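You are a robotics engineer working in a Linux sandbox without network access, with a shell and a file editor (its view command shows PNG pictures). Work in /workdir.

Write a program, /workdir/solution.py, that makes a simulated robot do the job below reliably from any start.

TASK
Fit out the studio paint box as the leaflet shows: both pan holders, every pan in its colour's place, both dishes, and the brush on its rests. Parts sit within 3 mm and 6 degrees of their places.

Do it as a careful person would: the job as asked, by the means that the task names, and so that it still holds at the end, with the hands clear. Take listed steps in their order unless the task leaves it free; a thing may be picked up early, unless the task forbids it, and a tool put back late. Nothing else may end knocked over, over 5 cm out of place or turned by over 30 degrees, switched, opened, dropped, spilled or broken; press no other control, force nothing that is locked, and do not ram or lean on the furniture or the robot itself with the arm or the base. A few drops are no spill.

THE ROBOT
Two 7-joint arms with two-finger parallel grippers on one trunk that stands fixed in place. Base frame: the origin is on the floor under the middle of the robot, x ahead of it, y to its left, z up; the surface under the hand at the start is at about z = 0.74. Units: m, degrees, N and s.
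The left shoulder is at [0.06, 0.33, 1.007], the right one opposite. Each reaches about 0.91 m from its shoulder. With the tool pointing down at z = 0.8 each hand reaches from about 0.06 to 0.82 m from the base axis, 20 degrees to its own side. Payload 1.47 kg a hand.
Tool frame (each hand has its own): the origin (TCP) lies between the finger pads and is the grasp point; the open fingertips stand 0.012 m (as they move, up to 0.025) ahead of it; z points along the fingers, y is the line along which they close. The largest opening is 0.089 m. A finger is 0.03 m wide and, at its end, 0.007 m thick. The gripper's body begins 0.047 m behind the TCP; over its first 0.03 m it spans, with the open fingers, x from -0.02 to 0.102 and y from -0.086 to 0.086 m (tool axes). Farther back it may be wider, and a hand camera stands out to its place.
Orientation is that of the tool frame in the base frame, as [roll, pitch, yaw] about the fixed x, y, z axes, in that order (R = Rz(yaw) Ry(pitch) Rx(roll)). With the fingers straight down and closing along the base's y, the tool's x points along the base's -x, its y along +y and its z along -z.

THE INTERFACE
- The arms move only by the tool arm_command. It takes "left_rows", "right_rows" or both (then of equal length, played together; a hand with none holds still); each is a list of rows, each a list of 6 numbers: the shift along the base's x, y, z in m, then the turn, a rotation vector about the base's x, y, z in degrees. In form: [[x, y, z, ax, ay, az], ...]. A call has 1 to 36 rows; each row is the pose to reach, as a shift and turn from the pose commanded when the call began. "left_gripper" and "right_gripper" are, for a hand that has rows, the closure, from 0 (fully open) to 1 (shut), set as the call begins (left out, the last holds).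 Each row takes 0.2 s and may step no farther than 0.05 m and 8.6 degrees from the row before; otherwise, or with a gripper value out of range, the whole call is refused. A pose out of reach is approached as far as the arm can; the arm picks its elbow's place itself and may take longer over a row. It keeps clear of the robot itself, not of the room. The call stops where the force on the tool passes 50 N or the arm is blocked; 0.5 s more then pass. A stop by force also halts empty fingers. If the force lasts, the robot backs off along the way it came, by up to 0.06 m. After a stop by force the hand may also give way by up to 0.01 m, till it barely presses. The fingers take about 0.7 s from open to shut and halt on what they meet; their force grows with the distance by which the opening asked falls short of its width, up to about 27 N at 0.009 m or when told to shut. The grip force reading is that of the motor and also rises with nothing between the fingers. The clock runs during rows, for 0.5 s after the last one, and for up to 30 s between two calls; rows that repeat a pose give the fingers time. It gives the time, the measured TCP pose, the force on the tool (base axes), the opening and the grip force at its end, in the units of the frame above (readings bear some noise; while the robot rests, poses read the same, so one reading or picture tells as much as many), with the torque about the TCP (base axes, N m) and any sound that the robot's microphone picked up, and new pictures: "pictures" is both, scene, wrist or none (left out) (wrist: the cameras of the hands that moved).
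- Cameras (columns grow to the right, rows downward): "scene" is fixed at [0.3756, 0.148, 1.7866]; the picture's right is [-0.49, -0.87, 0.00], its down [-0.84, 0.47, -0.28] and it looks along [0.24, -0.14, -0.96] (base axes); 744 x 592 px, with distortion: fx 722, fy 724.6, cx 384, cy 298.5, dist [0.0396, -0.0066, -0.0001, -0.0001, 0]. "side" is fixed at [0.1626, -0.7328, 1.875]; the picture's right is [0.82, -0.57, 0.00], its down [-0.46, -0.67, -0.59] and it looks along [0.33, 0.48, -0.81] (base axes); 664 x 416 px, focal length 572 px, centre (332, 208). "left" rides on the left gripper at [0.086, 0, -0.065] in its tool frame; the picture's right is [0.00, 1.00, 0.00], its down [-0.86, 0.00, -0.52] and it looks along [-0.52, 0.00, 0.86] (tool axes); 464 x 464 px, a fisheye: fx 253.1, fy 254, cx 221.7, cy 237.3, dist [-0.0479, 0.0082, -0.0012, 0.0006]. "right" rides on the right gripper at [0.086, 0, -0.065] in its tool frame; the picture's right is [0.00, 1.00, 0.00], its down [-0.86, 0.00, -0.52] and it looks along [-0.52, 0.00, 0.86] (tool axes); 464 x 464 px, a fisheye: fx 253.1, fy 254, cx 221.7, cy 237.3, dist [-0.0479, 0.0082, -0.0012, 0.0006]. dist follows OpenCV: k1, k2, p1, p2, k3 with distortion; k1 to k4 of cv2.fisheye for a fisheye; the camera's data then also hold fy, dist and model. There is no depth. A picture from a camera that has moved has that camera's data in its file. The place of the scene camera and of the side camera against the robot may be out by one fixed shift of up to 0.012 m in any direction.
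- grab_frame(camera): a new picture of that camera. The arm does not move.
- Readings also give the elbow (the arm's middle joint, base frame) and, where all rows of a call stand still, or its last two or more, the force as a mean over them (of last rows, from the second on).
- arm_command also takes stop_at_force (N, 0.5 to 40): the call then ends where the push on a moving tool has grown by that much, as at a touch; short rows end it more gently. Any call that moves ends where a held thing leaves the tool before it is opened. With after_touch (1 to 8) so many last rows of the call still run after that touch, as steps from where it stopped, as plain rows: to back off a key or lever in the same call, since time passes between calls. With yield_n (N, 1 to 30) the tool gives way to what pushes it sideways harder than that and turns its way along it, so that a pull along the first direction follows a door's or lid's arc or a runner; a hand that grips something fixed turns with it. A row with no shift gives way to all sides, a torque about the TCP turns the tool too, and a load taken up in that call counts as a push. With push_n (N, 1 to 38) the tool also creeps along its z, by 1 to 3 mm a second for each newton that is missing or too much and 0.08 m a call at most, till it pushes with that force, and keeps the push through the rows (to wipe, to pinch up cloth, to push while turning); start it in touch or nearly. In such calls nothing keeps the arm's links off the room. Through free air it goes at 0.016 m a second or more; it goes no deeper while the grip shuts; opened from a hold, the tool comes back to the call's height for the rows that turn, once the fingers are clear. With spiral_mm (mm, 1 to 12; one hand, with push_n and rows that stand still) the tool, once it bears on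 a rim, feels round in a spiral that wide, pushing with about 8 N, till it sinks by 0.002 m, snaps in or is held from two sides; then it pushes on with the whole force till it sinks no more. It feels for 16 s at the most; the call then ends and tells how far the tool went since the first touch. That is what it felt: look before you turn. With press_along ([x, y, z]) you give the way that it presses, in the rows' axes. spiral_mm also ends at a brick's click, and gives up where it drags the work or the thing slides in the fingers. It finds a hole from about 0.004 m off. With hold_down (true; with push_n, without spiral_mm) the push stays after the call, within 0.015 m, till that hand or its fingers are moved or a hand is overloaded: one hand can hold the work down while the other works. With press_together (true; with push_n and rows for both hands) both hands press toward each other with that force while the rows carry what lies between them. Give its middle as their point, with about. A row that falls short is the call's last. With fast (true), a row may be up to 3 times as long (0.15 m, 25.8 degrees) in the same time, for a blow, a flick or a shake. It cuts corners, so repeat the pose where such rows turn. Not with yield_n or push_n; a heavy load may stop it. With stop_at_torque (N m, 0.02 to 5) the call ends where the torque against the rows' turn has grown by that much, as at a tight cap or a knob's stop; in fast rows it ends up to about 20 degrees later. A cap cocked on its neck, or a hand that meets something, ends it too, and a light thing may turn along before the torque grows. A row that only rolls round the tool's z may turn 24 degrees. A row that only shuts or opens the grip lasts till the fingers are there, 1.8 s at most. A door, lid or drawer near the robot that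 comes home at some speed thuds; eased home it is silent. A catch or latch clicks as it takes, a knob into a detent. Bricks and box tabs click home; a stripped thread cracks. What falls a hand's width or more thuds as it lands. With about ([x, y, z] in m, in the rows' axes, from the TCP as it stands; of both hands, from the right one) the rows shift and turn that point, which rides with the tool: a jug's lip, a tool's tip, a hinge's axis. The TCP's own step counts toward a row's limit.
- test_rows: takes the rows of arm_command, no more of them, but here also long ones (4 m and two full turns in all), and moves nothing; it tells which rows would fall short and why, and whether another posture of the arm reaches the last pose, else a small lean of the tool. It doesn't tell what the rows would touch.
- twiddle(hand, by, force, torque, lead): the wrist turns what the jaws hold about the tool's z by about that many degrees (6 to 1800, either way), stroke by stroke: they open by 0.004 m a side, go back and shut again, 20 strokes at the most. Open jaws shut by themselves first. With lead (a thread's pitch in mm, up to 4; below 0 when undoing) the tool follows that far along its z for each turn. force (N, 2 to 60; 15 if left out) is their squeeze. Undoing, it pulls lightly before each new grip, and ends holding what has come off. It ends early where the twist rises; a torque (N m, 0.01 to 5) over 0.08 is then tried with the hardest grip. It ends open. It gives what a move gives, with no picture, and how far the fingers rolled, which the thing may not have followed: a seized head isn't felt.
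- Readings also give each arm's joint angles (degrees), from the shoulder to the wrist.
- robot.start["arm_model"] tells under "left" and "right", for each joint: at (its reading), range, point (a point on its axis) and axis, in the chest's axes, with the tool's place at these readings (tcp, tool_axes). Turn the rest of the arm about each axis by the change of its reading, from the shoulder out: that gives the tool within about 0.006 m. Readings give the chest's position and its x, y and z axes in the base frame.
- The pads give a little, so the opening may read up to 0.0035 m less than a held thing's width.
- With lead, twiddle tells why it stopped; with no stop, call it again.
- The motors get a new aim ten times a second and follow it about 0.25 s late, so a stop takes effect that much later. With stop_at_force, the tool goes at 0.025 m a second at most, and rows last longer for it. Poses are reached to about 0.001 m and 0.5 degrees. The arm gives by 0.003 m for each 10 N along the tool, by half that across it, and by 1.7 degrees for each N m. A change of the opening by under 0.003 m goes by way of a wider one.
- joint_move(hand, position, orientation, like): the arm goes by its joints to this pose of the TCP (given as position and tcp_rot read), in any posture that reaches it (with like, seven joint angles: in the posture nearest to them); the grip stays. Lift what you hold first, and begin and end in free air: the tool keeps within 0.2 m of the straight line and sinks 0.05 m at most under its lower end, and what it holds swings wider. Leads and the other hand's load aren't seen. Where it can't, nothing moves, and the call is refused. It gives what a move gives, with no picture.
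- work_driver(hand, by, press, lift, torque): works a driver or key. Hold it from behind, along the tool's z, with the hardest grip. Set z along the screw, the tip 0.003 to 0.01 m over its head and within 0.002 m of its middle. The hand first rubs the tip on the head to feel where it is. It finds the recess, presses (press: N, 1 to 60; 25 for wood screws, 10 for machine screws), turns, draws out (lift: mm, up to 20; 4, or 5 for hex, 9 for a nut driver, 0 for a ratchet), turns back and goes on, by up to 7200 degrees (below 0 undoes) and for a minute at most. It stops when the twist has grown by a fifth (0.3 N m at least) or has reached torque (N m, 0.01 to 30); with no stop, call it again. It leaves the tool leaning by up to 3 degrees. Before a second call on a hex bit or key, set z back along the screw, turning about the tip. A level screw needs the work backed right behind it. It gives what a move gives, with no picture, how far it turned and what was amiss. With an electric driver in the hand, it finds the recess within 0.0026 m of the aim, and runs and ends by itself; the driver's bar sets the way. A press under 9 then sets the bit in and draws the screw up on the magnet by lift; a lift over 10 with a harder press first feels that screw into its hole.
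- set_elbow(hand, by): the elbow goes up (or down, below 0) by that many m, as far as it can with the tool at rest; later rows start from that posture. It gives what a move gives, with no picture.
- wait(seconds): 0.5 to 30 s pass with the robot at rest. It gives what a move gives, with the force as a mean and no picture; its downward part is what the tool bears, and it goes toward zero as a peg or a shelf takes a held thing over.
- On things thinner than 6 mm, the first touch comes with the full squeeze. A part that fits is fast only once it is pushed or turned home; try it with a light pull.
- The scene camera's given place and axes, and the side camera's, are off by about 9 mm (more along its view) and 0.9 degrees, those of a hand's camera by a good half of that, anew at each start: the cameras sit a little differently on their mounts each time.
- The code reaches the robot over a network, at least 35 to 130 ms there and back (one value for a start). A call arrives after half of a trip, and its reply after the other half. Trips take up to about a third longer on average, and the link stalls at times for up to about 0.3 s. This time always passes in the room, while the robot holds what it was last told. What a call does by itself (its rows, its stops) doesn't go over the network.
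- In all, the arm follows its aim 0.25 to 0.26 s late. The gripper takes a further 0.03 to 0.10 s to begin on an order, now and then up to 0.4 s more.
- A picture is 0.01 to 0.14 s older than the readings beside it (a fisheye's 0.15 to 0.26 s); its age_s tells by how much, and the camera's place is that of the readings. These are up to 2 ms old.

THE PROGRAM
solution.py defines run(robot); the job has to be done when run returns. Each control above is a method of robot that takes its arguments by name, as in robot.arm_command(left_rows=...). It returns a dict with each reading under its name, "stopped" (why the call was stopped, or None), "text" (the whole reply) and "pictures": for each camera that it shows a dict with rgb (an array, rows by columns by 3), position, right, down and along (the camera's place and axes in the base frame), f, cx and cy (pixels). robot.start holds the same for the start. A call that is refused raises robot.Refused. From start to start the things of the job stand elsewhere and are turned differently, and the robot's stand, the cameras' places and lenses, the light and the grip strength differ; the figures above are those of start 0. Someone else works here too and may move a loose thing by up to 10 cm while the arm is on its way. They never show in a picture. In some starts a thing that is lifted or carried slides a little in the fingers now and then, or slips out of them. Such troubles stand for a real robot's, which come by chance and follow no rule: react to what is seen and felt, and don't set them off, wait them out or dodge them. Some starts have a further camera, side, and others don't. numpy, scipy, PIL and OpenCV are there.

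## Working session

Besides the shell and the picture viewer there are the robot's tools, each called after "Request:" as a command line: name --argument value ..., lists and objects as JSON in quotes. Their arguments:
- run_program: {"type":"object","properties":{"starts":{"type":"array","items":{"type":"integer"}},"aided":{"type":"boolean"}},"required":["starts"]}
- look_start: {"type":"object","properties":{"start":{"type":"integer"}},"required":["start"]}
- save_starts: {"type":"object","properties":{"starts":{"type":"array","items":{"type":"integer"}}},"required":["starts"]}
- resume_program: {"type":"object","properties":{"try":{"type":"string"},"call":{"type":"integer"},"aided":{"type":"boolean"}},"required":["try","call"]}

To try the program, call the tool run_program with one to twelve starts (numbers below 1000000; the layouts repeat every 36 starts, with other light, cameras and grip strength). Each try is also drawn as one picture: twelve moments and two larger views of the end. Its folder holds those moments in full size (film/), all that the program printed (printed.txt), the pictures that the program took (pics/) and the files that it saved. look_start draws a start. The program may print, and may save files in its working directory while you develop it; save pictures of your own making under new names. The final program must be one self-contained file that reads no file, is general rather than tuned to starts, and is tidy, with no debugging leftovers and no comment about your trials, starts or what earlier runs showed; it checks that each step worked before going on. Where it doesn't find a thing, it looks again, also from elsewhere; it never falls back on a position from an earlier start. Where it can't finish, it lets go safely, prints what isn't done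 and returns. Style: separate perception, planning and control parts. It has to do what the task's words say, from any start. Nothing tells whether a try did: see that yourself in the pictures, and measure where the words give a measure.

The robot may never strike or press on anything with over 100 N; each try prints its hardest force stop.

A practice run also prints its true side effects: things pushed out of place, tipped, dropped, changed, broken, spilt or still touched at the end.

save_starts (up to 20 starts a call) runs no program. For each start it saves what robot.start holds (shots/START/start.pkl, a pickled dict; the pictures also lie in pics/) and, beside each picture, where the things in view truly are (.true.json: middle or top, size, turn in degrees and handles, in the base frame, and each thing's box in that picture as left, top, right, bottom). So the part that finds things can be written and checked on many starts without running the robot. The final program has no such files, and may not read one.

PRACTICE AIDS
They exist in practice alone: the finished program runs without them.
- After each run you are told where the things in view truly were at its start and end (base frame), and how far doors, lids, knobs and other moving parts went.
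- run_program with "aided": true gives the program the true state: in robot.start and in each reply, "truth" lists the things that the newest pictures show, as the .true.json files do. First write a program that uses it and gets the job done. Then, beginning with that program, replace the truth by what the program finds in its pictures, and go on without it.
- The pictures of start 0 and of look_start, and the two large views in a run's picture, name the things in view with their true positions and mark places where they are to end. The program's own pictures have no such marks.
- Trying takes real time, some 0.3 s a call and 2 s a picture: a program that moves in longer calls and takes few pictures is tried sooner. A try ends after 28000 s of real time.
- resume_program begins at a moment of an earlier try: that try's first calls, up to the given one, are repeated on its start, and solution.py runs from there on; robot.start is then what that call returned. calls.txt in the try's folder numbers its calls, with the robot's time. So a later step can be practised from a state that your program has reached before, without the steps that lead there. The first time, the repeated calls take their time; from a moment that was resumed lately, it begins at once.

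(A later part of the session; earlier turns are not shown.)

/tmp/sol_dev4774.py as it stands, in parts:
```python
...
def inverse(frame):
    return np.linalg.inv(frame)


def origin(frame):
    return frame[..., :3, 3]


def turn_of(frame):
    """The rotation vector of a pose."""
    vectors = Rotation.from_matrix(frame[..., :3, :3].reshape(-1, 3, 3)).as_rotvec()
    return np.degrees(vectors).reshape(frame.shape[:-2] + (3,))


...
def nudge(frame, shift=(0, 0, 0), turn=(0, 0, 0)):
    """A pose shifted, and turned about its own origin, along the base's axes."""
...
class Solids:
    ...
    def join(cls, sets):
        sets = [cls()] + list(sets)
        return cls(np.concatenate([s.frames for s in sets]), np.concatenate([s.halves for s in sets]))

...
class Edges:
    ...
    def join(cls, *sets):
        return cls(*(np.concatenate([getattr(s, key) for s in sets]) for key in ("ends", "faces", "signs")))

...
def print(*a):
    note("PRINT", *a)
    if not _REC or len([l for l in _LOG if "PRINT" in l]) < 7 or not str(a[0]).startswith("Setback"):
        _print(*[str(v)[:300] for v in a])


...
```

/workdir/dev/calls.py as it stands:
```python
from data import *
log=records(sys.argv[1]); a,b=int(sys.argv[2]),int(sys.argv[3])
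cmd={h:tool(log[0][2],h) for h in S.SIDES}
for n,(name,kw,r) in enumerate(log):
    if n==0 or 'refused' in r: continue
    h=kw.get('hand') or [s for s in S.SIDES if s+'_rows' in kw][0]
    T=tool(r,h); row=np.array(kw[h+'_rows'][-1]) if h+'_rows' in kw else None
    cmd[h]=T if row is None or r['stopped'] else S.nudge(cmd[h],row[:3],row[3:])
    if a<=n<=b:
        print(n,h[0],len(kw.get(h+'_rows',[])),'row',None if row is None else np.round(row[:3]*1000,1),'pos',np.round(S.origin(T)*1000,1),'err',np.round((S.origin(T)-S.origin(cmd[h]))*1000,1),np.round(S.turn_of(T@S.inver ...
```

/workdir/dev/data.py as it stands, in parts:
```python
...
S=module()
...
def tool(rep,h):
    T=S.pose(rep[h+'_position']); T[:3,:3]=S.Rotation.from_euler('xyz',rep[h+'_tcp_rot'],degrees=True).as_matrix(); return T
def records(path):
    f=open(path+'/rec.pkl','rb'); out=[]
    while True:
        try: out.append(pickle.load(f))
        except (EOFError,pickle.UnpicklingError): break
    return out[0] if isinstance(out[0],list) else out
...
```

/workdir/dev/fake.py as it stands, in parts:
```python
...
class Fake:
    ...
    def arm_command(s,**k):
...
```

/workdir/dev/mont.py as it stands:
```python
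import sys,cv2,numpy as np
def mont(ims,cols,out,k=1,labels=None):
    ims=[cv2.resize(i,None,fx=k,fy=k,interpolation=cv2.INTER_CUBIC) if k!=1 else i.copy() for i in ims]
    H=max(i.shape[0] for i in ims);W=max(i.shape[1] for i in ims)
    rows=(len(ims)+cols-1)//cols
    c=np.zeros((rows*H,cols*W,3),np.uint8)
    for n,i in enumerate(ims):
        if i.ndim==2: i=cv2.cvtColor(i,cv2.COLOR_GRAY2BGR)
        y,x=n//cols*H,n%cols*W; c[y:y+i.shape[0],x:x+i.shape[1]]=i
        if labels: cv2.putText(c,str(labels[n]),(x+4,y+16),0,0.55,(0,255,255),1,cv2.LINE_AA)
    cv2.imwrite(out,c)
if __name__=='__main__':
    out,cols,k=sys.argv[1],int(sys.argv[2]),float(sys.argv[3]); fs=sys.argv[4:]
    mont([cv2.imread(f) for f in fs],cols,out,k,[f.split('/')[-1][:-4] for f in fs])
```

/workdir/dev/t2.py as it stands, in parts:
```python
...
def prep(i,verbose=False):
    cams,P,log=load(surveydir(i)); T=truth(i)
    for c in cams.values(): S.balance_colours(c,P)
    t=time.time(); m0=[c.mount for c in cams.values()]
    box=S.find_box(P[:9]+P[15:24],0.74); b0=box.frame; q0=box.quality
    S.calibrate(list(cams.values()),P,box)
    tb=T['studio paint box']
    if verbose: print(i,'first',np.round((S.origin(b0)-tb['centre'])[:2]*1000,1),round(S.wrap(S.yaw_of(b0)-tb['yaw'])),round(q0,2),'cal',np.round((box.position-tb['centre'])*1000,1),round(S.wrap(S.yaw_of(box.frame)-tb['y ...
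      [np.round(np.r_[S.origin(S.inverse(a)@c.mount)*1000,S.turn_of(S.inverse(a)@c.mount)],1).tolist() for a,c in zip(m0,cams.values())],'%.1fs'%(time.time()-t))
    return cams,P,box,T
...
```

```bash
cd /workdir/dev && python calls.py ../runs/011_start13 60 70 j | cut -c1-200;  python calls.py ../runs/011_start21 1 43 j| cut -c1-200; python - <<'E'
from data import *
log=records('/workdir/runs/011_start21')
for n in (1,3,43): print(log[n][2]['text'][:900]); print()
E
```

```text
60 l 7 row [  1.2  -1.6 -44.5] pos [787.4 210.9 788. ] err [-0.2  0.6  1.4] [-0.25  0.21 -0.12] w41.9 F [ 0.  0. -0.] t162  [ 17  64 -16  51  15  58  94]
61 l 1 row [0. 0. 0.] pos [788.3 210.3 791. ] err [0.7 0.  4.4] [-0.15  0.01 -0.12] w0.1 F [ 1. -1.  4.] t164  [ 17  64 -16  51  15  58  94]
62 l 1 row [0. 0. 0.] pos [788.  210.4 790.6] err [0.4 0.1 4. ] [-0.25 -0.29 -0.12] w8.0 F [-0. -1.  3.] t165  [ 17  63 -16  52  15  58  94]
63 l 4 row [-0.1  0.1 42.8] pos [788.3 210.9 831.4] err [0.9 0.6 2. ] [-0.1   0.06 -0.12] w8.0 F [-0. -1.  0.] t166  [ 17  61 -16  50  14  63  94]
64 l 14 row [-396.7  284.9   73.6] pos [389.1 494.1 903. ] err [-1.6 -1.1  0. ] [-0.18  0.45 -0.14] w61.7 F [-0.  0.  1.] t170  [  2 -17 -28 144 -11  51   8]
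65 l 7 row [   2.6 -188.5    3.5] pos [394.1 307.1 906.5] err [ 0.7  0.3 -0. ] [0.15 0.17 0.03] w61.7 F [-1.  0. -1.] t172  [ 17 -24 -13 150  -7  52   5]
66 l 7 row [   2.5 -193.5    0. ] pos [392.8 112.2 907.1] err [-3.1 -1.1  0.6] [ 0.26  0.16 -0.07] w61.7 F [ 0. -1. -0.] t174  [ 33 -10   0 138   0  51   0]
67 l 7 row [165.3  10.1  -6.4] pos [564.  125.  901.4] err [2.9 1.7 1.3] [ 0.19  0.33 -0.21] w61.7 F [-0. -0. -1.] t176  [ 26  11  -4 118   2  40  -2]
68 l 12 row [-172.6  370.5    5.1] pos [388.  492.6 904.7] err [-0.5 -1.2 -0.5] [0.11 0.48 0.05] w61.7 F [1. 0. 0.] t179  [  1 -18 -26 144 -10  51   8]
69 l 7 row [   3.7 -187.     1.8] pos [389.5 307.2 907.6] err [-2.8  0.4  0.5] [0.23 0.26 0.01] w61.7 F [-1. -1.  0.] t181  [ 16 -24 -12 151  -6  52   4]
70 l 7 row [   7.1 -193.6   -1.1] pos [398.4 114.4 905. ] err [-1.   1.1 -1. ] [ 0.44 -0.07 -0.09] w61.7 F [ 0. -0. -0.] t183  [ 32  -9   1 138   0  50  -1]
1 l 0 row None pos [329.7 480.  979.5] err [0. 0. 0.] [ 0.  0. -0.] w88.7 F [0. 0. 1.] t4  [-12 -34 -14 144  -8  69  -1]
2 r 0 row None pos [ 330.  -480.1  980.6] err [0. 0. 0.] [0. 0. 0.] w88.8 F [-0. -0.  0.] t7  [-11 -34 -16 144  -9  69   0]
3 l 5 row [ 62.9  11.8 -75.6] pos [392.8 491.8 904.1] err [0.2 0.  0.2] [ 0.27 -0.09 -0.2 ] w62.0 F [-1. -1. -0.] t9  [-10 -16 -15 144  -6  50   4]
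4 l 7 row [-1.900e+00 -1.899e+02 -1.000e-01] pos [390.1 302.6 903.8] err [-0.6  0.8 -0. ] [ 0.07 -0.31  0.1 ] w62.0 F [ 0. -1. -0.] t11  [  6 -24  -1 151  -1  51   0]
5 l 7 row [   3.4 -191.3    0. ] pos [394.3 109.8 903.1] err [ 0.2 -0.7 -0.7] [-0.03 -0.42  0.07] w62.0 F [-0.  0. -1.] t13  [ 21 -10  12 138   3  50  -2]
6 l 7 row [162.3   8.3  -5.6] pos [557.3 117.5 898.3] err [ 0.9 -1.2  0.1] [-0.15 -0.17 -0.16] w62.0 F [-0. -1.  0.] t15  [ 15  11   8 119  -2  39   1]
7 l 7 row [ -4.  184.3  -0. ] pos [553.7 304.3 898.2] err [1.2 1.2 0.1] [-0.02 -0.12 -0.06] w62.0 F [-0.  1. -0.] t17  [  4   3  -2 129   0  37   0]
8 l 7 row [  1.9 182.9  -0. ] pos [553.5 486.3 898.3] err [-0.8  0.4  0.2] [ 0.34 -0.21 -0.06] w62.0 F [ 0.  1. -0.] t19  [ -6   7 -12 124   2  38  -2]
9 l 7 row [155.1  -4.5 -11.4] pos [711.3 481.4 887.8] err [ 1.9 -0.   1.1] [ 0.35 -0.24 -0.15] w62.0 F [-0. -0.  1.] t21  [-6 30 -8 98  6 32 -4]
10 l 7 row [  -2.3 -177.9   -0.2] pos [707.5 301.1 887.2] err [ 0.4 -2.4  0.6] [ 0.21 -0.34  0.06] w62.0 F [-0. -1. -0.] t23  [  5  26  -3 104   2  30  -1]
11 l 7 row [   3.8 -176.1   -0.5] pos [709.5 128.8 886.8] err [-1.5  1.4  0.8] [-0.01 -0.45  0.11] w62.0 F [ 1. -0.  1.] t25  [17 32  1 95  0 33  0]
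12 l 13 row [-379.5  351.2   93.2] pos [330.7 478.  980.2] err [-0.8 -0.6  1. ] [-0.02 -0.36 -0.15] w62.0 F [ 0.  1. -0.] t28  [-13 -34 -14 144  -8  69  -2]
13 r 5 row [ 63.4 -11.9 -74.7] pos [ 394.1 -492.3  904.3] err [ 0.7 -0.3 -1.6] [0.04 0.09 0.  ] w62.0 F [-1. -0. -0.] t30  [ -9 -15 -17 143  -6  51   4]
14 r 7 row [ -2.1 190.6   0.8] pos [ 389.9 -300.4  906.4] err [-1.4  1.  -0.3] [-0.1   0.04  0.3 ] w62.0 F [-0. -0.  1.] t32  [  7 -24  -2 151  -1  52   1]
15 r 7 row [  3.5 191.1  -0.2] pos [ 394.4 -111.2  905.6] err [-0.4 -0.9 -1. ] [-0.16  0.19  0.1 ] w62.0 F [ 1. -0.  0.] t34  [ 22 -10  11 138   2  51  -2]
16 r 7 row [162.2  -8.   -5.6] pos [ 558.  -118.6  899.2] err [ 0.9 -0.3 -1.7] [ 0.1   0.15 -0.04] w62.0 F [ 0.  1. -0.] t36  [ 16  11   7 119  -2  39   1]
17 r 7 row [  -3.9 -184.2    0.2] pos [ 553.1 -302.2  899.4] err [-0.1  0.3 -1.7] [ 0.09  0.   -0.09] w62.0 F [0. 0. 1.] t38  [  6   2  -3 129   0  37   0]
18 r 7 row [ 2.100e+00 -1.834e+02  1.000e-01] pos [ 554.9 -486.8  898.8] err [-0.4 -0.9 -2.5] [ 0.   -0.02  0.11] w62.0 F [ 0.  0. -0.] t40  [ -5   7 -13 124   2  38  -2]
19 r 7 row [154.6   4.7 -11.1] pos [ 708.9 -480.5  887.1] err [-0.9  0.7 -3. ] [-0.08  0.09  0.02] w62.0 F [0. 0. 0.] t42  [-6 29 -9 98  7 32 -5]
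20 r 7 row [ -2.  177.8   0.3] pos [ 709.3 -304.3  890.2] err [ 1.4 -1.  -0.2] [-0.02  0.07  0.09] w62.0 F [-0.  0.  0.] t44  [  5  26  -4 103   3  30  -2]
21 r 7 row [  3.5 178.8  -0.2] pos [ 713.  -124.   889.9] err [ 1.6  0.6 -0.3] [-0.1   0.25  0.07] w62.0 F [0. 0. 0.] t46  [16 32  2 93 -1 34  1]
22 r 8 row [-135.8  127.4   -8.8] pos [575.9   3.1 880.8] err [ 0.3  0.3 -0.6] [0.1  0.06 0.21] w62.0 F [ 1. -0.  0.] t48  [29 47  6 61 -4 86  2]
23 r 13 row [  9.9 -41.   -7.7] pos [585.3 -37.4 874.1] err [-0.2  0.9  0.4] [-0.18 -0.04 -0.03] w62.0 F [-0.  0.  0.] t52  [ 10  31  21  94  -6  56 -71]
24 r 6 row [ 31.6 -15.9 -15.1] pos [617.4 -54.2 857.7] err [ 0.3 -0.  -0.9] [ 0.03 -0.22 -0.12] w62.0 F [-0.  1. -0.] t54  [   0   42   28   81    3   64 -102]
25 r 15 row [-120.5    5.8    3.5] pos [495.9 -47.6 861.9] err [-0.7  0.8 -0.2] [0.16 0.22 0.41] w62.0 F [-0.  0.  0.] t57  [ 22   9  11 131  -3  25   2]
26 r 12 row [45.9 76.8 11.3] pos [541.9  28.1 872.8] err [-0.6 -0.3 -0.6] [-0.14  0.11  0.16] w62.0 F [1. 0. 0.] t60  [39 29 -1 94 -7 56 79]
27 r 6 row [ -1.3  35.3 -14.9] pos [540.6  63.1 857.4] err [-0.7 -0.6 -1.1] [ 0.07 -0.14  0.15] w62.0 F [-0. -1.  1.] t62  [ 53  39  -9  81 -16  66 110]
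28 r 14 row [-211.1 -543.7  122.3] pos [ 330.  -479.   981.5] err [-0.1  1.   0.7] [ 0.21 -0.11  0.2 ] w62.0 F [ 1.  0. -1.] t65  [ 21 -45 -40 143 -27  76  17]
29 l 15 row [ 244.5 -474.7 -101.6] pos [576.2   3.9 879.9] err [0.3 0.  2.3] [ 0.17 -0.08 -0.16] w62.0 F [ 1.  0. -1.] t69  [25 47 12 62 -9 87  4]
30 l 13 row [-33.1 -27.2  -8.4] pos [542.4 -23.  869.9] err [-0.4  0.4  0.7] [ 0.03  0.1  -0.02] w62.0 F [ 0.  1. -0.] t72  [38 29  0 95 -6 55 79]
31 l 6 row [ -0.7 -35.  -14.8] pos [542.3 -58.2 855.1] err [0.2 0.1 0.7] [-0.07 -0.06 -0.06] w62.0 F [-0. -0. -0.] t74  [ 52  39  -8  82 -17  65 110]
32 l 15 row [-45.4 112.1   3.6] pos [497.3  54.6 858.3] err [0.6 0.9 0.4] [ 0.06 -0.19  0.13] w62.0 F [-0.  0. -1.] t77  [ 22   9  11 131  -4  24   3]
33 l 12 row [89.3 -9.1 11.6] pos [586.3  45.1 870.1] err [0.3 0.4 0.6] [-0.27  0.3   0.18] w62.0 F [-1. -1.  0.] t80  [  9  31  21  94  -6  56 -72]
34 l 6 row [ 31.2  15.4 -14.9] pos [617.3  60.5 855.7] err [0.1 0.4 1.1] [-0.33 -0.04 -0.08] w62.0 F [ 0. -1. -0.] t82  [  -2   42   29   82    2   64 -102]
35 l 8 row [ 74.  219.8  -2. ] pos [690.7 279.4 855.2] err [-0.5 -0.5  2.6] [-0.53 -0.01 -0.1 ] w62.0 F [-0.  0.  0.] t106  [ -3  36  13  87 -19  56 -98]
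36 l 17 row [-34.2 -11.9  -0.2] pos [657.2 267.9 853. ] err [ 0.3 -0.1  0.6] [ 0.04 -0.32 -0.08] w62.0 F [ 0. -0.  0.] t110  [ 9 39 -5 79  3 71 -2]
37 l 17 row [ 23.  -28.1   0.1] pos [681.  240.1 852.7] err [1.1 0.1 0.2] [ 0.18  0.22 -0.21] w62.0 F [-0.  0.  0.] t114  [ 21  36 -20  88  24  57  95]
38 l 28 row [ -2.1  21.8 -23.3] pos [678.4 262.  829.7] err [0.6 0.2 0.5] [-0.43 -0.09  0.17] w51.8 F [ 0. -0.  0.] t120  [ -3  38  12  87  -9  56 -78]
39 l 6 row [  0.    0.3 -42.9] pos [678.  261.8 786.9] err [ 0.2 -0.3  0.7] [-0.46 -0.09  0.15] w51.8 F [0. 0. 1.] t123  [ -3  42  12  88 -10  51 -78]
40 l 1 row [0. 0. 0.] pos [678.1 261.9 786.9] err [ 0.3 -0.2  0.7] [-0.46 -0.09  0.15] w38.0 F [-0. -0.  0.] t125  [ -3  42  12  88 -10  51 -78]
41 l 10 row [ -51.9 -262.3   37. ] pos [628.7   0.9 825.6] err [2.8 1.1 2.4] [-0.31 -0.19 -0.33] w38.0 F [ 0. -0. -1.] t127  [ 20  46  15  74 -12  61 -54]
42 l 6 row [ -2.6  -1.  -37.5] pos [ 6.238e+02 -6.000e-01  7.871e+02] err [0.6 0.6 1.4] [-0.31 -0.2   0.01] w38.0 F [ 0. -0. -0.] t130  [ 21  48  13  77 -11  56 -53]
43 l 5 row [ 2.3  0.5 -8. ] pos [624.4  -1.2 785.8] err [0. 0. 0.] [0. 0. 0.] w38.0 F [0. 0. 1.] t131 stopped in row 3 (left ha [ 21  49  13  77 -11  56 -53]
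time_s: 3.8
left_position: [0.3297, 0.48, 0.9795]
left_tcp_rot: [179.9, 0.2, 20.0]
left_ft_force: [0.2, 0.2, 0.7]
left_moment: [-0.04, 0.02, 0.0]
left_gripper_width: 0.0887
left_finger_force: 0.1
left_joint angles: [-12.0, -33.7, -14.5, 144.2, -8.5, 69.0, -1.1]
left_elbow: [-0.0608, 0.3173, 1.2779]
right_position: [0.4586, -0.658, 1.0814]
right_tcp_rot: [180.0, 0.0, -180.0]
right_ft_force: [-0.1, 0.3, 0.6]
right_moment: [-0.05, 0.02, -0.02]
right_gripper_width: 0.0888
right_finger_force: 0.1
right_joint angles: [-26.3, 7.9, -14.5, 89.0, 2.0, 83.4, 139.1]
right_elbow: [0.1348, -0.3805, 1.2881]
chest position: [-0.0001, 0.0001, 1.0069]
chest axes: [[1.0, 0.0, 0.0], [0.0, 1.0, -0.0001], [0.0, 0.0001, 1.0]]

time_s: 8.9
left_position: [0.3928, 0.4918, 0.9041]
left_tcp_rot: [-179.8, -1.2, 25.7]
left_ft_force: [-0.6, -0.9, -0.2]
left_mean force: [0.46, 0.0, 0.12]
left_moment: [0.0, -0.02, 0.01]
left_gripper_width: 0.062
left_finger_force: 0.1
left_joint angles: [-10.5, -15.8, -15.0, 144.0, -5.5, 50.2, 4.2]
left_elbow: [0.0272, 0.3385, 1.3038]
right_position: [0.3301, -0.4803, 0.9803]
right_tcp_rot: [-180.0, -0.1, -20.1]
right_ft_force: [-0.3, 0.5, 0.0]
right_mean force: [0.01, 0.4, 0.06]
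right_moment: [0.0, -0.03, -0.01]
right_gripper_width: 0.0888
right_finger_force: 0.1
right_joint angles: [-10.8, -34.1, -15.5, 144.3, -9.3, 68.9, -0.2]
right_elbow: [-0.0625, -0.3193, 1.2764]
left joints allow a turn about the tool's z of: [220.0, -180.0]
chest position: [-0.0001, -0.0, 1.0069]
chest axes: [[1.0, 0.0, 0.0], [0.0, 1.0, 0.0], [0.0, 0.0, 1.0]]

time_s: 130.7
left_position: [0.6244, -0.0012, 0.7858]
left_tcp_rot: [-180.0, -0.2, -89.9]
left_ft_force: [0.4, 0.2, 1.2]
left_moment: [-0.04, 0.01, 0.02]
left_gripper_width: 0.038
left_finger_force: 27.8
left_joint angles: [21.4, 48.6, 12.8, 76.8, -11.4, 55.7, -53.4]
left_elbow: [0.2918, 0.2239, 1.1597]
right_position: [0.3301, -0.4789, 0.9818]
right_tcp_rot: [180.0, -0.1, -20.0]
right_ft_force: [0.3, -0.3, -0.9]
right_moment: [0.03, 0.03, -0.01]
right_gripper_width: 0.062
right_finger_force: 0.1
right_joint angles: [20.6, -44.5, -39.4, 142.8, -27.3, 75.9, 17.3]
right_elbow: [-0.0944, -0.4214, 1.2431]
left joints allow a turn about the tool's z of: [140.0, -250.0]
chest position: [-0.0001, -0.0, 1.0069]
chest axes: [[1.0, 0.0, 0.0], [0.0, 1.0, 0.0], [0.0, 0.0, 1.0]]
stopped in row 3 (left hand): the force on the tool changed by as much as was asked; the commanded pose now lies on the ro
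```

```bash
cd /workdir/dev && python - <<'E'
from data import *
log=records('/workdir/runs/010_start3')
cmd=None
for n,(name,kw,r) in enumerate(log):
    if n==0: continue
    T=tool(r,'left'); row=np.array(kw['left_rows'][-1]) if 'left_rows' in kw else None
    cmd=T if row is None or r['stopped'] else S.nudge(cmd,row[:3],row[3:])
    if n==1: T0=T
    if n<75: print(n,len(kw.get('left_rows',[])),'cmd',np.round((S.origin(cmd)-S.origin(T0))*1000,1),np.round(S.turn_of(cmd@S.inverse(T0)),1),'err',np.round((S.origin(T)-S.origin(cmd))*1000,1),np.round(S.turn_of(T@S.inverse(cmd)),1),' '.join('%.1f'%v for v in r['left_joint angles']))
print(len(log))
E
```

```text
1 0 cmd [0. 0. 0.] [0. 0. 0.] err [0. 0. 0.] [0. 0. 0.] 39.8 -11.6 -13.2 121.2 -2.8 70.2 -152.1
2 0 cmd [-107.8  329.9  -33.9] [-1.000e-01 -2.000e-01 -1.599e+02] err [0. 0. 0.] [0. 0. 0.] -11.5 -33.8 -14.9 144.2 -8.7 69.1 -0.8
3 17 cmd [ 162.1 -119.9 -154.2] [ 0.  0. 90.] err [-0.5 -0.1 -0.7] [ 0.   0.2 -0.2] 24.2 34.8 6.3 86.7 -4.1 58.9 -58.7
4 1 cmd [ 162.1 -119.9 -154.2] [ 0.  0. 90.] err [-0.4  0.2 -0.4] [ 0.   0.2 -0.1] 24.1 34.7 6.3 86.8 -4.1 58.8 -58.6
5 1 cmd [ 162.1 -119.9 -154.2] [ 0.  0. 90.] err [-0.4  0.2 -0.5] [ 0.   0.2 -0.1] 24.1 34.7 6.3 86.8 -4.1 58.8 -58.6
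6 1 cmd [ 162.1 -119.9 -154.2] [ 0.  0. 90.] err [-0.4  0.2 -0.4] [ 0.   0.2 -0.1] 24.1 34.7 6.3 86.8 -4.1 58.8 -58.6
7 1 cmd [ 162.1 -119.9 -154.2] [ 0.  0. 90.] err [-0.4  0.2 -0.5] [ 0.   0.2 -0.1] 24.1 34.7 6.3 86.8 -4.1 58.8 -58.6
8 1 cmd [ 162.1 -119.9 -154.2] [ 0.  0. 90.] err [-0.4  0.2 -0.5] [ 0.   0.2 -0.1] 24.1 34.7 6.3 86.8 -4.1 58.8 -58.6
9 1 cmd [ 162.1 -119.9 -154.2] [ 0.  0. 90.] err [-0.4  0.2 -0.5] [ 0.   0.2 -0.1] 24.1 34.7 6.3 86.8 -4.1 58.8 -58.6
10 1 cmd [ 162.1 -119.9 -154.2] [ 0.  0. 90.] err [-0.4  0.2 -0.5] [ 0.   0.2 -0.1] 24.1 34.7 6.3 86.8 -4.1 58.8 -58.6
11 1 cmd [ 162.1 -119.9 -154.2] [ 0.  0. 90.] err [-0.4  0.2 -0.5] [ 0.   0.2 -0.1] 24.1 34.7 6.3 86.8 -4.1 58.8 -58.6
12 1 cmd [ 162.2 -119.9 -154.2] [ 0.  0. 90.] err [-0.5  0.2 -0.5] [ 0.   0.2 -0.1] 24.1 34.7 6.3 86.8 -4.1 58.8 -58.6
13 1 cmd [ 162.4 -119.9 -154.2] [ 0.  0. 90.] err [ 0.2  0.7 -0.5] [ 0.   0.2 -0.1] 24.1 34.7 6.3 86.7 -4.1 58.9 -58.7
14 1 cmd [ 162.5 -119.9 -154.2] [ 0.  0. 90.] err [-0.   0.6 -0.6] [ 0.   0.2 -0.1] 24.1 34.7 6.3 86.7 -4.1 58.9 -58.7
15 1 cmd [ 162.7 -119.9 -154.2] [ 0.  0. 90.] err [-0.2  0.6 -0.5] [ 0.   0.2 -0.1] 24.1 34.7 6.3 86.7 -4.1 58.9 -58.7
16 1 cmd [ 162.8 -119.9 -154.2] [ 0.  0. 90.] err [-0.3  0.6 -0.5] [ 0.   0.2 -0.1] 24.1 34.7 6.3 86.7 -4.1 58.9 -58.7
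17 1 cmd [ 163.  -119.9 -154.2] [ 0.  0. 90.] err [-0.5  0.6 -0.5] [ 0.   0.2 -0.1] 24.1 34.7 6.3 86.7 -4.1 58.9 -58.7
18 1 cmd [ 163.1 -119.9 -154.2] [ 0.  0. 90.] err [-0.6  0.6 -0.6] [ 0.   0.2 -0.1] 24.1 34.7 6.3 86.7 -4.1 58.9 -58.7
19 1 cmd [ 163.3 -119.9 -154.2] [ 0.  0. 90.] err [-0.1  0.2 -0.6] [ 0.   0.2 -0.1] 24.1 34.9 6.3 86.4 -4.1 59.0 -58.7
20 1 cmd [ 163.4 -119.9 -154.2] [ 0.  0. 90.] err [-0.5  0.5 -0.5] [ 0.   0.2 -0.1] 24.1 34.8 6.3 86.5 -4.1 59.0 -58.7
21 1 cmd [ 163.6 -119.9 -154.2] [ 0.  0. 90.] err [-0.7  0.5 -0.5] [ 0.   0.2 -0.1] 24.1 34.8 6.3 86.5 -4.1 59.0 -58.7
22 1 cmd [ 163.4 -119.9 -154.2] [ 0.  0. 90.] err [-0.5  0.5 -0.5] [ 0.   0.2 -0.1] 24.1 34.9 6.3 86.5 -4.1 59.0 -58.7
23 1 cmd [ 163.3 -119.9 -154.2] [ 0.  0. 90.] err [-0.4  0.5 -0.5] [ 0.   0.2 -0.1] 24.1 34.8 6.3 86.5 -4.1 59.0 -58.7
24 1 cmd [ 163.1 -119.9 -154.2] [ 0.  0. 90.] err [-0.2  0.5 -0.5] [ 0.   0.2 -0.1] 24.1 34.8 6.3 86.5 -4.1 59.0 -58.7
25 1 cmd [ 163.  -119.9 -154.2] [ 0.  0. 90.] err [-0.1  0.5 -0.5] [ 0.   0.2 -0.1] 24.1 34.8 6.3 86.5 -4.1 59.0 -58.7
26 1 cmd [ 162.8 -119.9 -154.2] [ 0.  0. 90.] err [ 0.1  0.5 -0.5] [ 0.   0.2 -0.1] 24.1 34.8 6.3 86.5 -4.1 59.0 -58.7
27 1 cmd [ 162.7 -119.9 -154.2] [ 0.  0. 90.] err [ 0.2  0.5 -0.5] [ 0.   0.2 -0.1] 24.1 34.8 6.3 86.5 -4.1 59.0 -58.7
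28 1 cmd [ 162.5 -119.9 -154.2] [ 0.  0. 90.] err [ 0.4  0.5 -0.5] [ 0.   0.2 -0.1] 24.1 34.8 6.3 86.5 -4.1 59.0 -58.7
29 1 cmd [ 162.4 -119.9 -154.2] [ 0.  0. 90.] err [ 0.5  0.5 -0.5] [ 0.   0.2 -0.1] 24.1 34.8 6.3 86.5 -4.1 59.0 -58.7
30 1 cmd [ 162.2 -119.9 -154.2] [ 0.  0. 90.] err [ 0.1 -0.1 -0.5] [ 0.   0.2 -0.1] 24.2 34.8 6.3 86.6 -4.1 58.9 -58.6
31 1 cmd [ 162.1 -119.9 -154.2] [ 0.  0. 90.] err [ 0.4 -0.  -0.5] [ 0.   0.2 -0.1] 24.2 34.8 6.3 86.6 -4.1 58.9 -58.6
32 1 cmd [ 162.1 -119.7 -154.2] [ 0.  0. 90.] err [ 0.4 -0.2 -0.5] [ 0.   0.2 -0.1] 24.2 34.8 6.3 86.6 -4.1 58.9 -58.6
33 1 cmd [ 162.1 -119.6 -154.2] [ 0.  0. 90.] err [ 0.4 -0.3 -0.5] [ 0.   0.2 -0.1] 24.2 34.8 6.3 86.6 -4.1 58.9 -58.6
34 1 cmd [ 162.1 -119.4 -154.2] [ 0.  0. 90.] err [-0.5 -0.1 -0.2] [ 0.   0.2 -0.1] 24.1 34.6 6.3 87.0 -4.1 58.8 -58.7
35 1 cmd [ 162.1 -119.3 -154.2] [ 0.  0. 90.] err [-0.5 -0.3 -0.2] [ 0.   0.2 -0.1] 24.1 34.6 6.3 86.9 -4.1 58.8 -58.7
36 1 cmd [ 162.1 -119.1 -154.2] [ 0.  0. 90.] err [-0.5 -0.5 -0.2] [ 0.   0.2 -0.1] 24.1 34.6 6.3 87.0 -4.1 58.8 -58.7
37 1 cmd [ 162.1 -119.  -154.2] [ 0.  0. 90.] err [ 0.1  0.2 -0.3] [ 0.   0.2 -0.1] 24.0 34.7 6.3 86.8 -4.1 58.9 -58.8
38 1 cmd [ 162.1 -118.8 -154.2] [ 0.  0. 90.] err [ 0.   0.  -0.4] [ 0.   0.2 -0.1] 24.0 34.7 6.3 86.9 -4.1 58.9 -58.7
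39 1 cmd [ 162.1 -118.7 -154.2] [ 0.  0. 90.] err [ 0.  -0.2 -0.3] [ 0.   0.2 -0.1] 24.0 34.7 6.3 86.9 -4.1 58.9 -58.7
40 1 cmd [ 162.1 -118.5 -154.2] [ 0.  0. 90.] err [-0.7 -1.1 -0.6] [ 0.   0.2 -0.1] 24.1 34.6 6.3 87.0 -4.1 58.8 -58.7
41 1 cmd [ 162.1 -118.4 -154.2] [ 0.  0. 90.] err [-0.6 -1.  -0.5] [ 0.   0.2 -0.1] 24.1 34.6 6.3 87.0 -4.1 58.8 -58.7
42 1 cmd [ 162.1 -118.5 -154.2] [ 0.  0. 90.] err [-0.6 -1.  -0.5] [ 0.   0.2 -0.1] 24.1 34.6 6.3 87.0 -4.1 58.8 -58.7
43 1 cmd [ 162.1 -118.7 -154.2] [ 0.  0. 90.] err [-0.6 -0.7 -0.5] [ 0.   0.2 -0.1] 24.1 34.6 6.3 87.0 -4.1 58.8 -58.7
44 1 cmd [ 162.1 -118.8 -154.2] [ 0.  0. 90.] err [-0.6 -0.7 -0.5] [ 0.   0.2 -0.1] 24.1 34.6 6.3 87.0 -4.1 58.8 -58.7
45 1 cmd [ 162.1 -119.  -154.2] [ 0.  0. 90.] err [-0.6 -0.4 -0.5] [ 0.   0.2 -0.1] 24.1 34.6 6.3 87.0 -4.1 58.8 -58.7
46 1 cmd [ 162.1 -119.1 -154.2] [ 0.  0. 90.] err [-0.6 -0.4 -0.5] [ 0.   0.2 -0.1] 24.1 34.6 6.3 87.0 -4.1 58.8 -58.7
47 1 cmd [ 162.1 -119.3 -154.2] [ 0.  0. 90.] err [-0.6 -0.1 -0.5] [ 0.   0.2 -0.1] 24.1 34.6 6.3 87.0 -4.1 58.8 -58.7
48 1 cmd [ 162.1 -119.4 -154.2] [ 0.  0. 90.] err [-0.6 -0.1 -0.5] [ 0.   0.2 -0.1] 24.1 34.6 6.3 87.0 -4.1 58.8 -58.7
49 1 cmd [ 162.1 -119.6 -154.2] [ 0.  0. 90.] err [-0.6  0.2 -0.5] [ 0.   0.2 -0.1] 24.1 34.6 6.3 87.0 -4.1 58.8 -58.7
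50 1 cmd [ 162.1 -119.7 -154.2] [ 0.  0. 90.] err [ 0.3 -0.5  0.7] [ 0.   0.2 -0.1] 24.1 34.7 6.3 86.6 -4.1 59.1 -58.6
51 1 cmd [ 162.1 -119.9 -154.2] [ 0.  0. 90.] err [ 0.3 -0.2  0.5] [ 0.   0.2 -0.1] 24.1 34.7 6.3 86.6 -4.1 59.1 -58.6
52 1 cmd [ 162.1 -119.9 -154.6] [ 0.  0. 90.] err [ 0.2 -0.4 -0.2] [ 0.   0.2 -0.1] 24.1 34.8 6.3 86.6 -4.1 58.9 -58.6
53 1 cmd [ 162.1 -119.9 -155. ] [ 0.  0. 90.] err [ 0.4 -0.1 -0.7] [ 0.   0.2 -0.1] 24.1 34.9 6.3 86.7 -4.1 58.8 -58.6
54 1 cmd [ 162.1 -119.9 -155.4] [ 0.  0. 90.] err [ 0.5 -0.2 -0.2] [ 0.   0.2 -0.1] 24.1 34.9 6.3 86.7 -4.1 58.8 -58.6
55 1 cmd [ 162.1 -119.9 -155.8] [ 0.  0. 90.] err [ 0.2 -0.1 -1.1] [ 0.   0.2 -0.1] 24.1 34.9 6.3 86.8 -4.1 58.7 -58.6
56 1 cmd [ 162.1 -119.9 -156.2] [ 0.  0. 90.] err [ 0.2 -0.2 -0.6] [ 0.   0.2 -0.1] 24.1 34.9 6.3 86.8 -4.1 58.7 -58.6
57 1 cmd [ 162.1 -119.9 -156.6] [ 0.  0. 90.] err [ 0.2 -0.3 -1.2] [ 0.   0.2 -0.1] 24.1 35.0 6.3 86.8 -4.1 58.5 -58.6
58 1 cmd [ 162.1 -119.9 -157. ] [ 0.  0. 90.] err [ 0.2 -0.3 -0.8] [ 0.   0.2 -0.1] 24.1 35.0 6.3 86.8 -4.1 58.5 -58.6
59 1 cmd [ 162.1 -119.9 -157.4] [ 0.  0. 90.] err [ 0.2 -0.3 -0.4] [ 0.   0.2 -0.1] 24.1 35.0 6.3 86.8 -4.1 58.5 -58.6
60 1 cmd [ 162.1 -119.9 -157.8] [ 0.  0. 90.] err [ 0.5  0.5 -0.4] [ 0.   0.1 -0.1] 24.1 35.0 6.3 87.0 -4.1 58.4 -58.7
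61 1 cmd [ 162.1 -119.9 -158.2] [ 0.  0. 90.] err [ 0.6  0.8 -0.3] [ 0.   0.2 -0.1] 24.0 35.0 6.3 86.9 -4.1 58.4 -58.7
62 1 cmd [ 162.1 -119.9 -157.8] [ 0.  0. 90.] err [ 0.6  0.7 -0.6] [ 0.   0.2 -0.1] 24.0 35.0 6.3 86.9 -4.1 58.4 -58.7
63 1 cmd [ 162.1 -119.9 -157.4] [ 0.  0. 90.] err [0.5 0.6 0.3] [ 0.   0.2 -0.1] 24.0 34.9 6.3 86.9 -4.1 58.6 -58.7
64 1 cmd [ 162.1 -119.9 -157. ] [ 0.  0. 90.] err [-0.3 -0.2 -0.2] [ 0.   0.2 -0.1] 24.1 34.9 6.4 86.9 -4.1 58.6 -58.6
65 1 cmd [ 162.1 -119.9 -156.6] [ 0.  0. 90.] err [-0.2 -0.2 -0.5] [ 0.   0.2 -0.1] 24.1 34.9 6.4 86.9 -4.1 58.6 -58.6
66 1 cmd [ 162.1 -119.9 -156.2] [ 0.  0. 90.] err [-0.3 -0.1  0.2] [ 0.   0.2 -0.1] 24.1 34.8 6.4 86.9 -4.1 58.7 -58.6
67 1 cmd [ 162.1 -119.9 -155.8] [ 0.  0. 90.] err [-0.3 -0.  -0.2] [ 0.   0.2 -0.1] 24.1 34.8 6.4 86.9 -4.1 58.7 -58.6
68 1 cmd [ 162.1 -119.9 -155.4] [ 0.  0. 90.] err [-0.3 -0.1 -0.6] [ 0.   0.2 -0.1] 24.1 34.8 6.4 86.9 -4.1 58.7 -58.6
69 1 cmd [ 162.1 -119.9 -155. ] [ 0.  0. 90.] err [ 0.  -0.3 -0.1] [ 0.   0.2 -0.1] 24.1 34.7 6.4 86.8 -4.1 58.8 -58.6
70 1 cmd [ 162.1 -119.9 -154.6] [ 0.  0. 90.] err [ 0.6  0.8 -0.3] [ 0.   0.2 -0.1] 24.0 34.8 6.4 86.7 -4.1 58.9 -58.7
71 1 cmd [ 162.1 -119.9 -154.2] [ 0.  0. 90.] err [ 0.6  0.7 -0.8] [ 0.   0.2 -0.1] 24.0 34.8 6.4 86.7 -4.1 58.9 -58.7
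72 1 cmd [ 162.1 -119.9 -154.2] [ 0. -0. 90.] err [-0.2 -0.  -0.9] [-0.   0.2 -0.1] 24.1 34.8 6.4 86.8 -4.1 58.8 -58.6
73 1 cmd [ 162.1 -119.9 -154.2] [ 0.1 -0.1 90. ] err [0.5 0.6 0. ] [-0.1  0.2 -0.1] 24.0 34.7 6.4 86.6 -4.1 59.0 -58.7
74 1 cmd [ 162.1 -119.9 -154.2] [ 0.1 -0.1 90. ] err [ 0.4  0.5 -0.1] [-0.1  0.2 -0.1] 24.0 34.7 6.4 86.6 -4.1 59.0 -58.7
148
```

```bash
cd /workdir && cat > solution.py <<'E'
import numpy as np
def run(robot):
    rng=np.random.default_rng(0)
    home=np.array([626.1,-0.1,781.1])/1e3
    st={'p':np.array(robot.start['left_position']),'r':robot.start}
    def cmd(rows,**k):
        r=robot.arm_command(left_rows=np.array(rows,float).tolist(),**k); st['p']=np.array(r['left_position']); st['r']=r; return r
    def show(tag):
        r=st['r']; print(tag,np.round((st['p']-home)*1e3,1),r['left_tcp_rot'],r['left_ft_force'],r['left_moment'],'t%.1f'%r['time_s'],(r['stopped'] or '')[:40])
    def box():
        r=robot.grab_frame(camera='left')
        t={x['name']:x for x in r.get('truth',[])}
        b=t.get('studio paint box'); h=t.get('full pan holder')
        print('   box',b and {k:v for k,v in b.items() if k in('middle','turn','turn_deg','turned')},h and h.get('middle'))
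        return b
    b=box(); print(b)
    for n,(off,push) in enumerate([((1.2,0),2),((0,1.4),2),((-1.3,-1),2),((1.2,0),1),((0,1.4),1),((-1.3,-1),1),((1.2,0),3.5),((0,1.4),3.5)]):
        b=box(); c=np.array(b['middle'])[:2]+[0.056,0] if n else home[:2]
        goal=np.r_[c+np.array(off)/1e3,home[2]+.006]
        d=np.r_[0,0,goal[2]+.003-st['p'][2],0,0,0]; cmd([d,d])
        d=np.r_[goal-st['p'],0,0,0]; cmd([d,d]); show('above %s %s'%(off,push))
        cmd([[0]*6],push_n=push); show(' touch')
        for amp in (0.8,1.5,2.2):
            t=np.arange(1,17)/16
            rows=np.c_[amp*1e-3*np.sin(2*np.pi*2*t),amp*1e-3*np.sin(2*np.pi*t),0*t,0*t,0*t,0.35*np.sin(2*np.pi*3*t)]
            cmd(rows,push_n=push); show(' wiggle %.1f'%amp)
            if st['p'][2]-home[2]<.0012: break
    box()
E
```

```text
(no output)
```

Request:
resume_program --try "011_start21" --call 42 --aided true

```text
start 21: the program crashed; ended at 140 s after 8 calls; force stops 0; side effects: box base is still touched; box full rack is still touched; picture: runs/012_start21/film.png
truly, at the start (base frame, m): studio paint box middle [0.57, 0.0, 0.755], turned -90.0 degrees; full pan holder middle [0.678, 0.262, 0.77], turned -90.0 degrees; yellow full pan middle [0.461, 0.345, 0.745], turned 66.0 degrees; orange full pan middle [0.859, 0.246, 0.745], turned 88.0 degrees; red full pan middle [0.471, 0.246, 0.745], turned 71.0 degrees; pink full pan middle [0.583, 0.363, 0.754], turned -36.0 degrees; purple full pan middle [0.811, 0.27, 0.745], turned 149.0 degrees; blue full pan middle [0.706, 0.139, 0.751], turned 161.0 degrees; green full pan middle [0.641, 0.392, 0.749], turned -90.0 degrees; half pan holder middle [0.74, 0.262, 0.77], turned -90.0 degrees; cream half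 pan middle [0.588, -0.405, 0.745], turned -84.0 degrees; gold half pan middle [0.476, -0.379, 0.745], turned 143.0 degrees; brown half pan middle [0.71, 0.052, 0.745], turned 57.0 degrees; green half pan middle [0.345, -0.284, 0.745], turned 121.0 degrees; teal half pan middle [0.732, -0.124, 0.745], turned 143.0 degrees; blue half pan middle [0.649, -0.201, 0.754], turned -149.0 degrees
truly, at the end (base frame, m): studio paint box middle [0.571, 0.0, 0.755], turned -90.0 degrees; full pan holder middle [0.627, -0.001, 0.766], turned -90.0 degrees; yellow full pan middle [0.461, 0.345, 0.745], turned 66.0 degrees; orange full pan middle [0.859, 0.246, 0.745], turned 88.0 degrees; red full pan middle [0.471, 0.246, 0.745], turned 71.0 degrees; pink full pan middle [0.583, 0.363, 0.754], turned -36.0 degrees; purple full pan middle [0.811, 0.27, 0.745], turned 149.0 degrees; blue full pan middle [0.706, 0.139, 0.751], turned 161.0 degrees; green full pan middle [0.641, 0.392, 0.749], turned -90.0 degrees; half pan holder middle [0.74, 0.262, 0.77], turned -90.0 degrees; cream half pan middle [0.588, -0.405, 0.745], turned -84.0 degrees; gold half pan middle [0.476, -0.379, 0.745], turned 143.0 degrees; brown half pan middle [0.71, 0.052, 0.745], turned 57.0 degrees; green half pan middle [0.345, -0.284, 0.745], turned 121.0 degrees; teal half pan middle [0.732, -0.124, 0.745], turned 143.0 degrees; blue half pan middle [0.649, -0.201, 0.754], turned -149.0 degrees
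   box {} None
{'name': 'studio paint box', 'centre': [0.57, 0.0, 0.755], 'size': [0.232, 0.168, 0.03], 'yaw': -90.0, 'tilt': 0, 'foot_top_z': [0.74, 0.77]}
   box {} None
above (1.2, 0) 2 [ 1.  -1.   5.9] [180.0, -0.2, -89.9] [0.2, -0.1, -0.9] [0.0, 0.01, 0.01] t131.6 
 touch [ 1.  -1.   4.8] [180.0, -0.2, -89.9] [0.2, 0.2, 0.1] [-0.02, 0.03, -0.01] t132.3 
 wiggle 0.8 [ 1.5 -0.4  4.5] [-179.9, -0.1, -90.0] [0.1, 2.2, 1.8] [0.0, -0.05, -0.05] t136.1 
 wiggle 1.5 [ 0.7 -1.1  1.1] [179.9, 0.0, -90.2] [-1.6, -0.3, 1.8] [-0.01, -0.02, -0.07] t139.9 
   box {} None
Traceback (most recent call last):
  File "solution.py", line 18, in run
    b=box(); c=np.array(b['middle'])[:2]+[0.056,0] if n else home[:2]
                        ~^^^^^^^^^^
KeyError: 'middle'
```

```bash
cd /workdir && python - <<'E'
s=open('solution.py').read()
s=s.replace("{k:v for k,v in b.items() if k in('middle','turn','turn_deg','turned')},h and h.get('middle'))","(b['centre'],b['yaw']),h and (h['centre'],h['yaw'],h['tilt']))").replace("b['middle']","b['centre']").replace("b=box(); print(b)","").replace("cmd([[0]*6],push_n=push)","cmd([[0]*6]*3,push_n=push)")
open('solution.py','w').write(s)
E
```

```text
(no output)
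```

Request:
resume_program --try "011_start21" --call 42 --aided true

```text
start 21: the program ran to its end; ended at 227 s after 52 calls; force stops 0; side effects: box full rack is still touched; picture: runs/013_start21/film.png
truly, at the start (base frame, m): studio paint box middle [0.57, 0.0, 0.755], turned -90.0 degrees; full pan holder middle [0.678, 0.262, 0.77], turned -90.0 degrees; yellow full pan middle [0.461, 0.345, 0.745], turned 66.0 degrees; orange full pan middle [0.859, 0.246, 0.745], turned 88.0 degrees; red full pan middle [0.471, 0.246, 0.745], turned 71.0 degrees; pink full pan middle [0.583, 0.363, 0.754], turned -36.0 degrees; purple full pan middle [0.811, 0.27, 0.745], turned 149.0 degrees; blue full pan middle [0.706, 0.139, 0.751], turned 161.0 degrees; green full pan middle [0.641, 0.392, 0.749], turned -90.0 degrees; half pan holder middle [0.74, 0.262, 0.77], turned -90.0 degrees; cream half pan middle [0.588, -0.405, 0.745], turned -84.0 degrees; gold half pan middle [0.476, -0.379, 0.745], turned 143.0 degrees; brown half pan middle [0.71, 0.052, 0.745], turned 57.0 degrees; green half pan middle [0.345, -0.284, 0.745], turned 121.0 degrees; teal half pan middle [0.732, -0.124, 0.745], turned 143.0 degrees; blue half pan middle [0.649, -0.201, 0.754], turned -149.0 degrees
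truly, at the end (base frame, m): studio paint box middle [0.57, 0.001, 0.755], turned -90.0 degrees; full pan holder middle [0.626, 0.002, 0.767], turned -90.0 degrees; yellow full pan middle [0.461, 0.345, 0.745], turned 66.0 degrees; orange full pan middle [0.859, 0.246, 0.745], turned 88.0 degrees; red full pan middle [0.471, 0.246, 0.745], turned 71.0 degrees; pink full pan middle [0.583, 0.363, 0.754], turned -36.0 degrees; purple full pan middle [0.811, 0.27, 0.745], turned 149.0 degrees; blue full pan middle [0.706, 0.139, 0.751], turned 161.0 degrees; green full pan middle [0.641, 0.392, 0.749], turned -90.0 degrees; half pan holder middle [0.74, 0.262, 0.77], turned -90.0 degrees; cream half pan middle [0.588, -0.405, 0.745], turned -84.0 degrees; gold half pan middle [0.476, -0.379, 0.745], turned 143.0 degrees; brown half pan middle [0.71, 0.052, 0.745], turned 57.0 degrees; green half pan middle [0.345, -0.284, 0.745], turned 121.0 degrees; teal half pan middle [0.732, -0.124, 0.745], turned 143.0 degrees; blue half pan middle [0.649, -0.201, 0.754], turned -149.0 degrees
1 [2.4 0.8 6.2] [180.0, 0.1, -89.7] [-0.7, -0.4, -0.6] [-0.01, -0.02, -0.05] t163.7 
 touch [2.2 0.8 5.2] [180.0, 0.1, -89.8] [-0.4, -0.2, -0.9] [-0.05, 0.0, 0.0] t164.8 
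 wiggle 0.8 [2.3 0.3 4.7] [180.0, -0.2, -89.8] [-1.3, -0.5, 1.4] [0.13, -0.05, 0.08] t168.7 
 wiggle 1.5 [2.2 1.  4.5] [180.0, -0.2, -90.1] [-1.4, 1.4, -0.1] [-0.01, 0.01, -0.04] t172.5 
 wiggle 2.2 [2.7 1.  4.6] [179.7, -0.2, -89.6] [0.3, 0.8, 0.7] [-0.02, 0.02, 0.02] t176.2 
   box ([0.57, 0.001, 0.755], -90.0) ([0.629, 0.001, 0.769], -90.0, 0)
above (0, 1.4) 1 [0.  2.7 5.7] [179.8, -0.2, -89.7] [1.1, -0.1, -0.6] [0.0, -0.01, 0.02] t178.2 
 touch [0.1 2.7 4.7] [179.8, -0.2, -89.7] [0.0, -1.0, 0.0] [0.02, -0.01, -0.01] t179.4 
 wiggle 0.8 [-0.5  2.   1.5] [179.8, 0.0, -89.9] [-1.1, -0.6, -0.2] [0.01, -0.02, 0.04] t183.2 
 wiggle 1.5 [-0.3  1.9  1.3] [179.9, -0.1, -89.9] [-0.7, -0.3, 0.4] [0.01, -0.01, 0.02] t186.9 
 wiggle 2.2 [-0.7  1.6  1.4] [179.8, -0.3, -89.9] [-0.5, -1.2, -0.2] [-0.03, 0.02, 0.08] t190.7 
   box ([0.569, 0.001, 0.755], -90.0) ([0.626, 0.002, 0.766], -90.0, 0)
above (-1.3, -1) 1 [-3.  -0.5  5.5] [179.8, -0.2, -89.9] [0.0, 0.2, 0.1] [0.02, 0.0, -0.03] t192.7 
 touch [-2.8 -0.5  4.7] [179.8, -0.2, -89.9] [-0.1, 0.7, -0.8] [-0.04, 0.04, -0.02] t193.8 
 wiggle 0.8 [-3.7 -0.6  4.9] [179.8, -0.2, -89.7] [0.6, -0.3, 0.4] [-0.01, -0.01, 0.0] t197.6 
 wiggle 1.5 [-2.7 -0.9  4.5] [179.8, -0.3, -89.7] [0.5, 1.1, -0.6] [0.01, 0.04, 0.0] t201.3 
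 wiggle 2.2 [-2.9 -0.8  4.5] [179.8, -0.2, -89.8] [0.2, -0.2, -0.4] [-0.02, 0.01, 0.03] t205.1 
   box ([0.569, 0.001, 0.755], -90.0) ([0.623, 0.0, 0.769], -90.0, 0)
above (1.2, 0) 3.5 [-0.2  1.   4.4] [179.7, -0.1, -89.9] [-1.7, 0.3, -0.7] [0.04, 0.07, -0.01] t207.1 
 touch [-0.4  0.9  1.3] [179.9, -0.3, -89.9] [-1.0, 0.1, 0.9] [-0.03, -0.03, -0.03] t208.3 
 wiggle 0.8 [-0.3  1.   1.2] [180.0, 0.0, -89.7] [-0.9, 0.0, 4.0] [0.04, 0.02, 0.01] t212.0 
   box ([0.57, 0.001, 0.755], -90.0) ([0.626, 0.001, 0.766], -90.0, 0)
above (0, 1.4) 3.5 [0.7 3.1 5.8] [179.9, 0.0, -89.8] [-0.5, 0.4, -0.2] [0.0, 0.0, 0.0] t214.0 
 touch [1.4 2.7 4.7] [-179.9, -0.1, -89.8] [0.1, 0.6, 4.1] [0.05, -0.01, -0.01] t215.2 
 wiggle 0.8 [0.  3.3 3. ] [179.8, 0.3, -89.8] [-1.6, 1.7, 2.5] [0.33, 0.06, 0.0] t218.9 
 wiggle 1.5 [-0.9  1.8  2.7] [179.9, 0.2, -89.8] [-0.3, -0.6, 1.3] [0.32, -0.01, 0.08] t222.7 
 wiggle 2.2 [-0.4  1.9  2.6] [179.9, 0.2, -89.7] [0.1, -1.1, 3.7] [0.35, 0.0, 0.1] t226.5 
   box ([0.57, 0.001, 0.755], -90.0) ([0.626, 0.002, 0.767], -90.0, 1)
```

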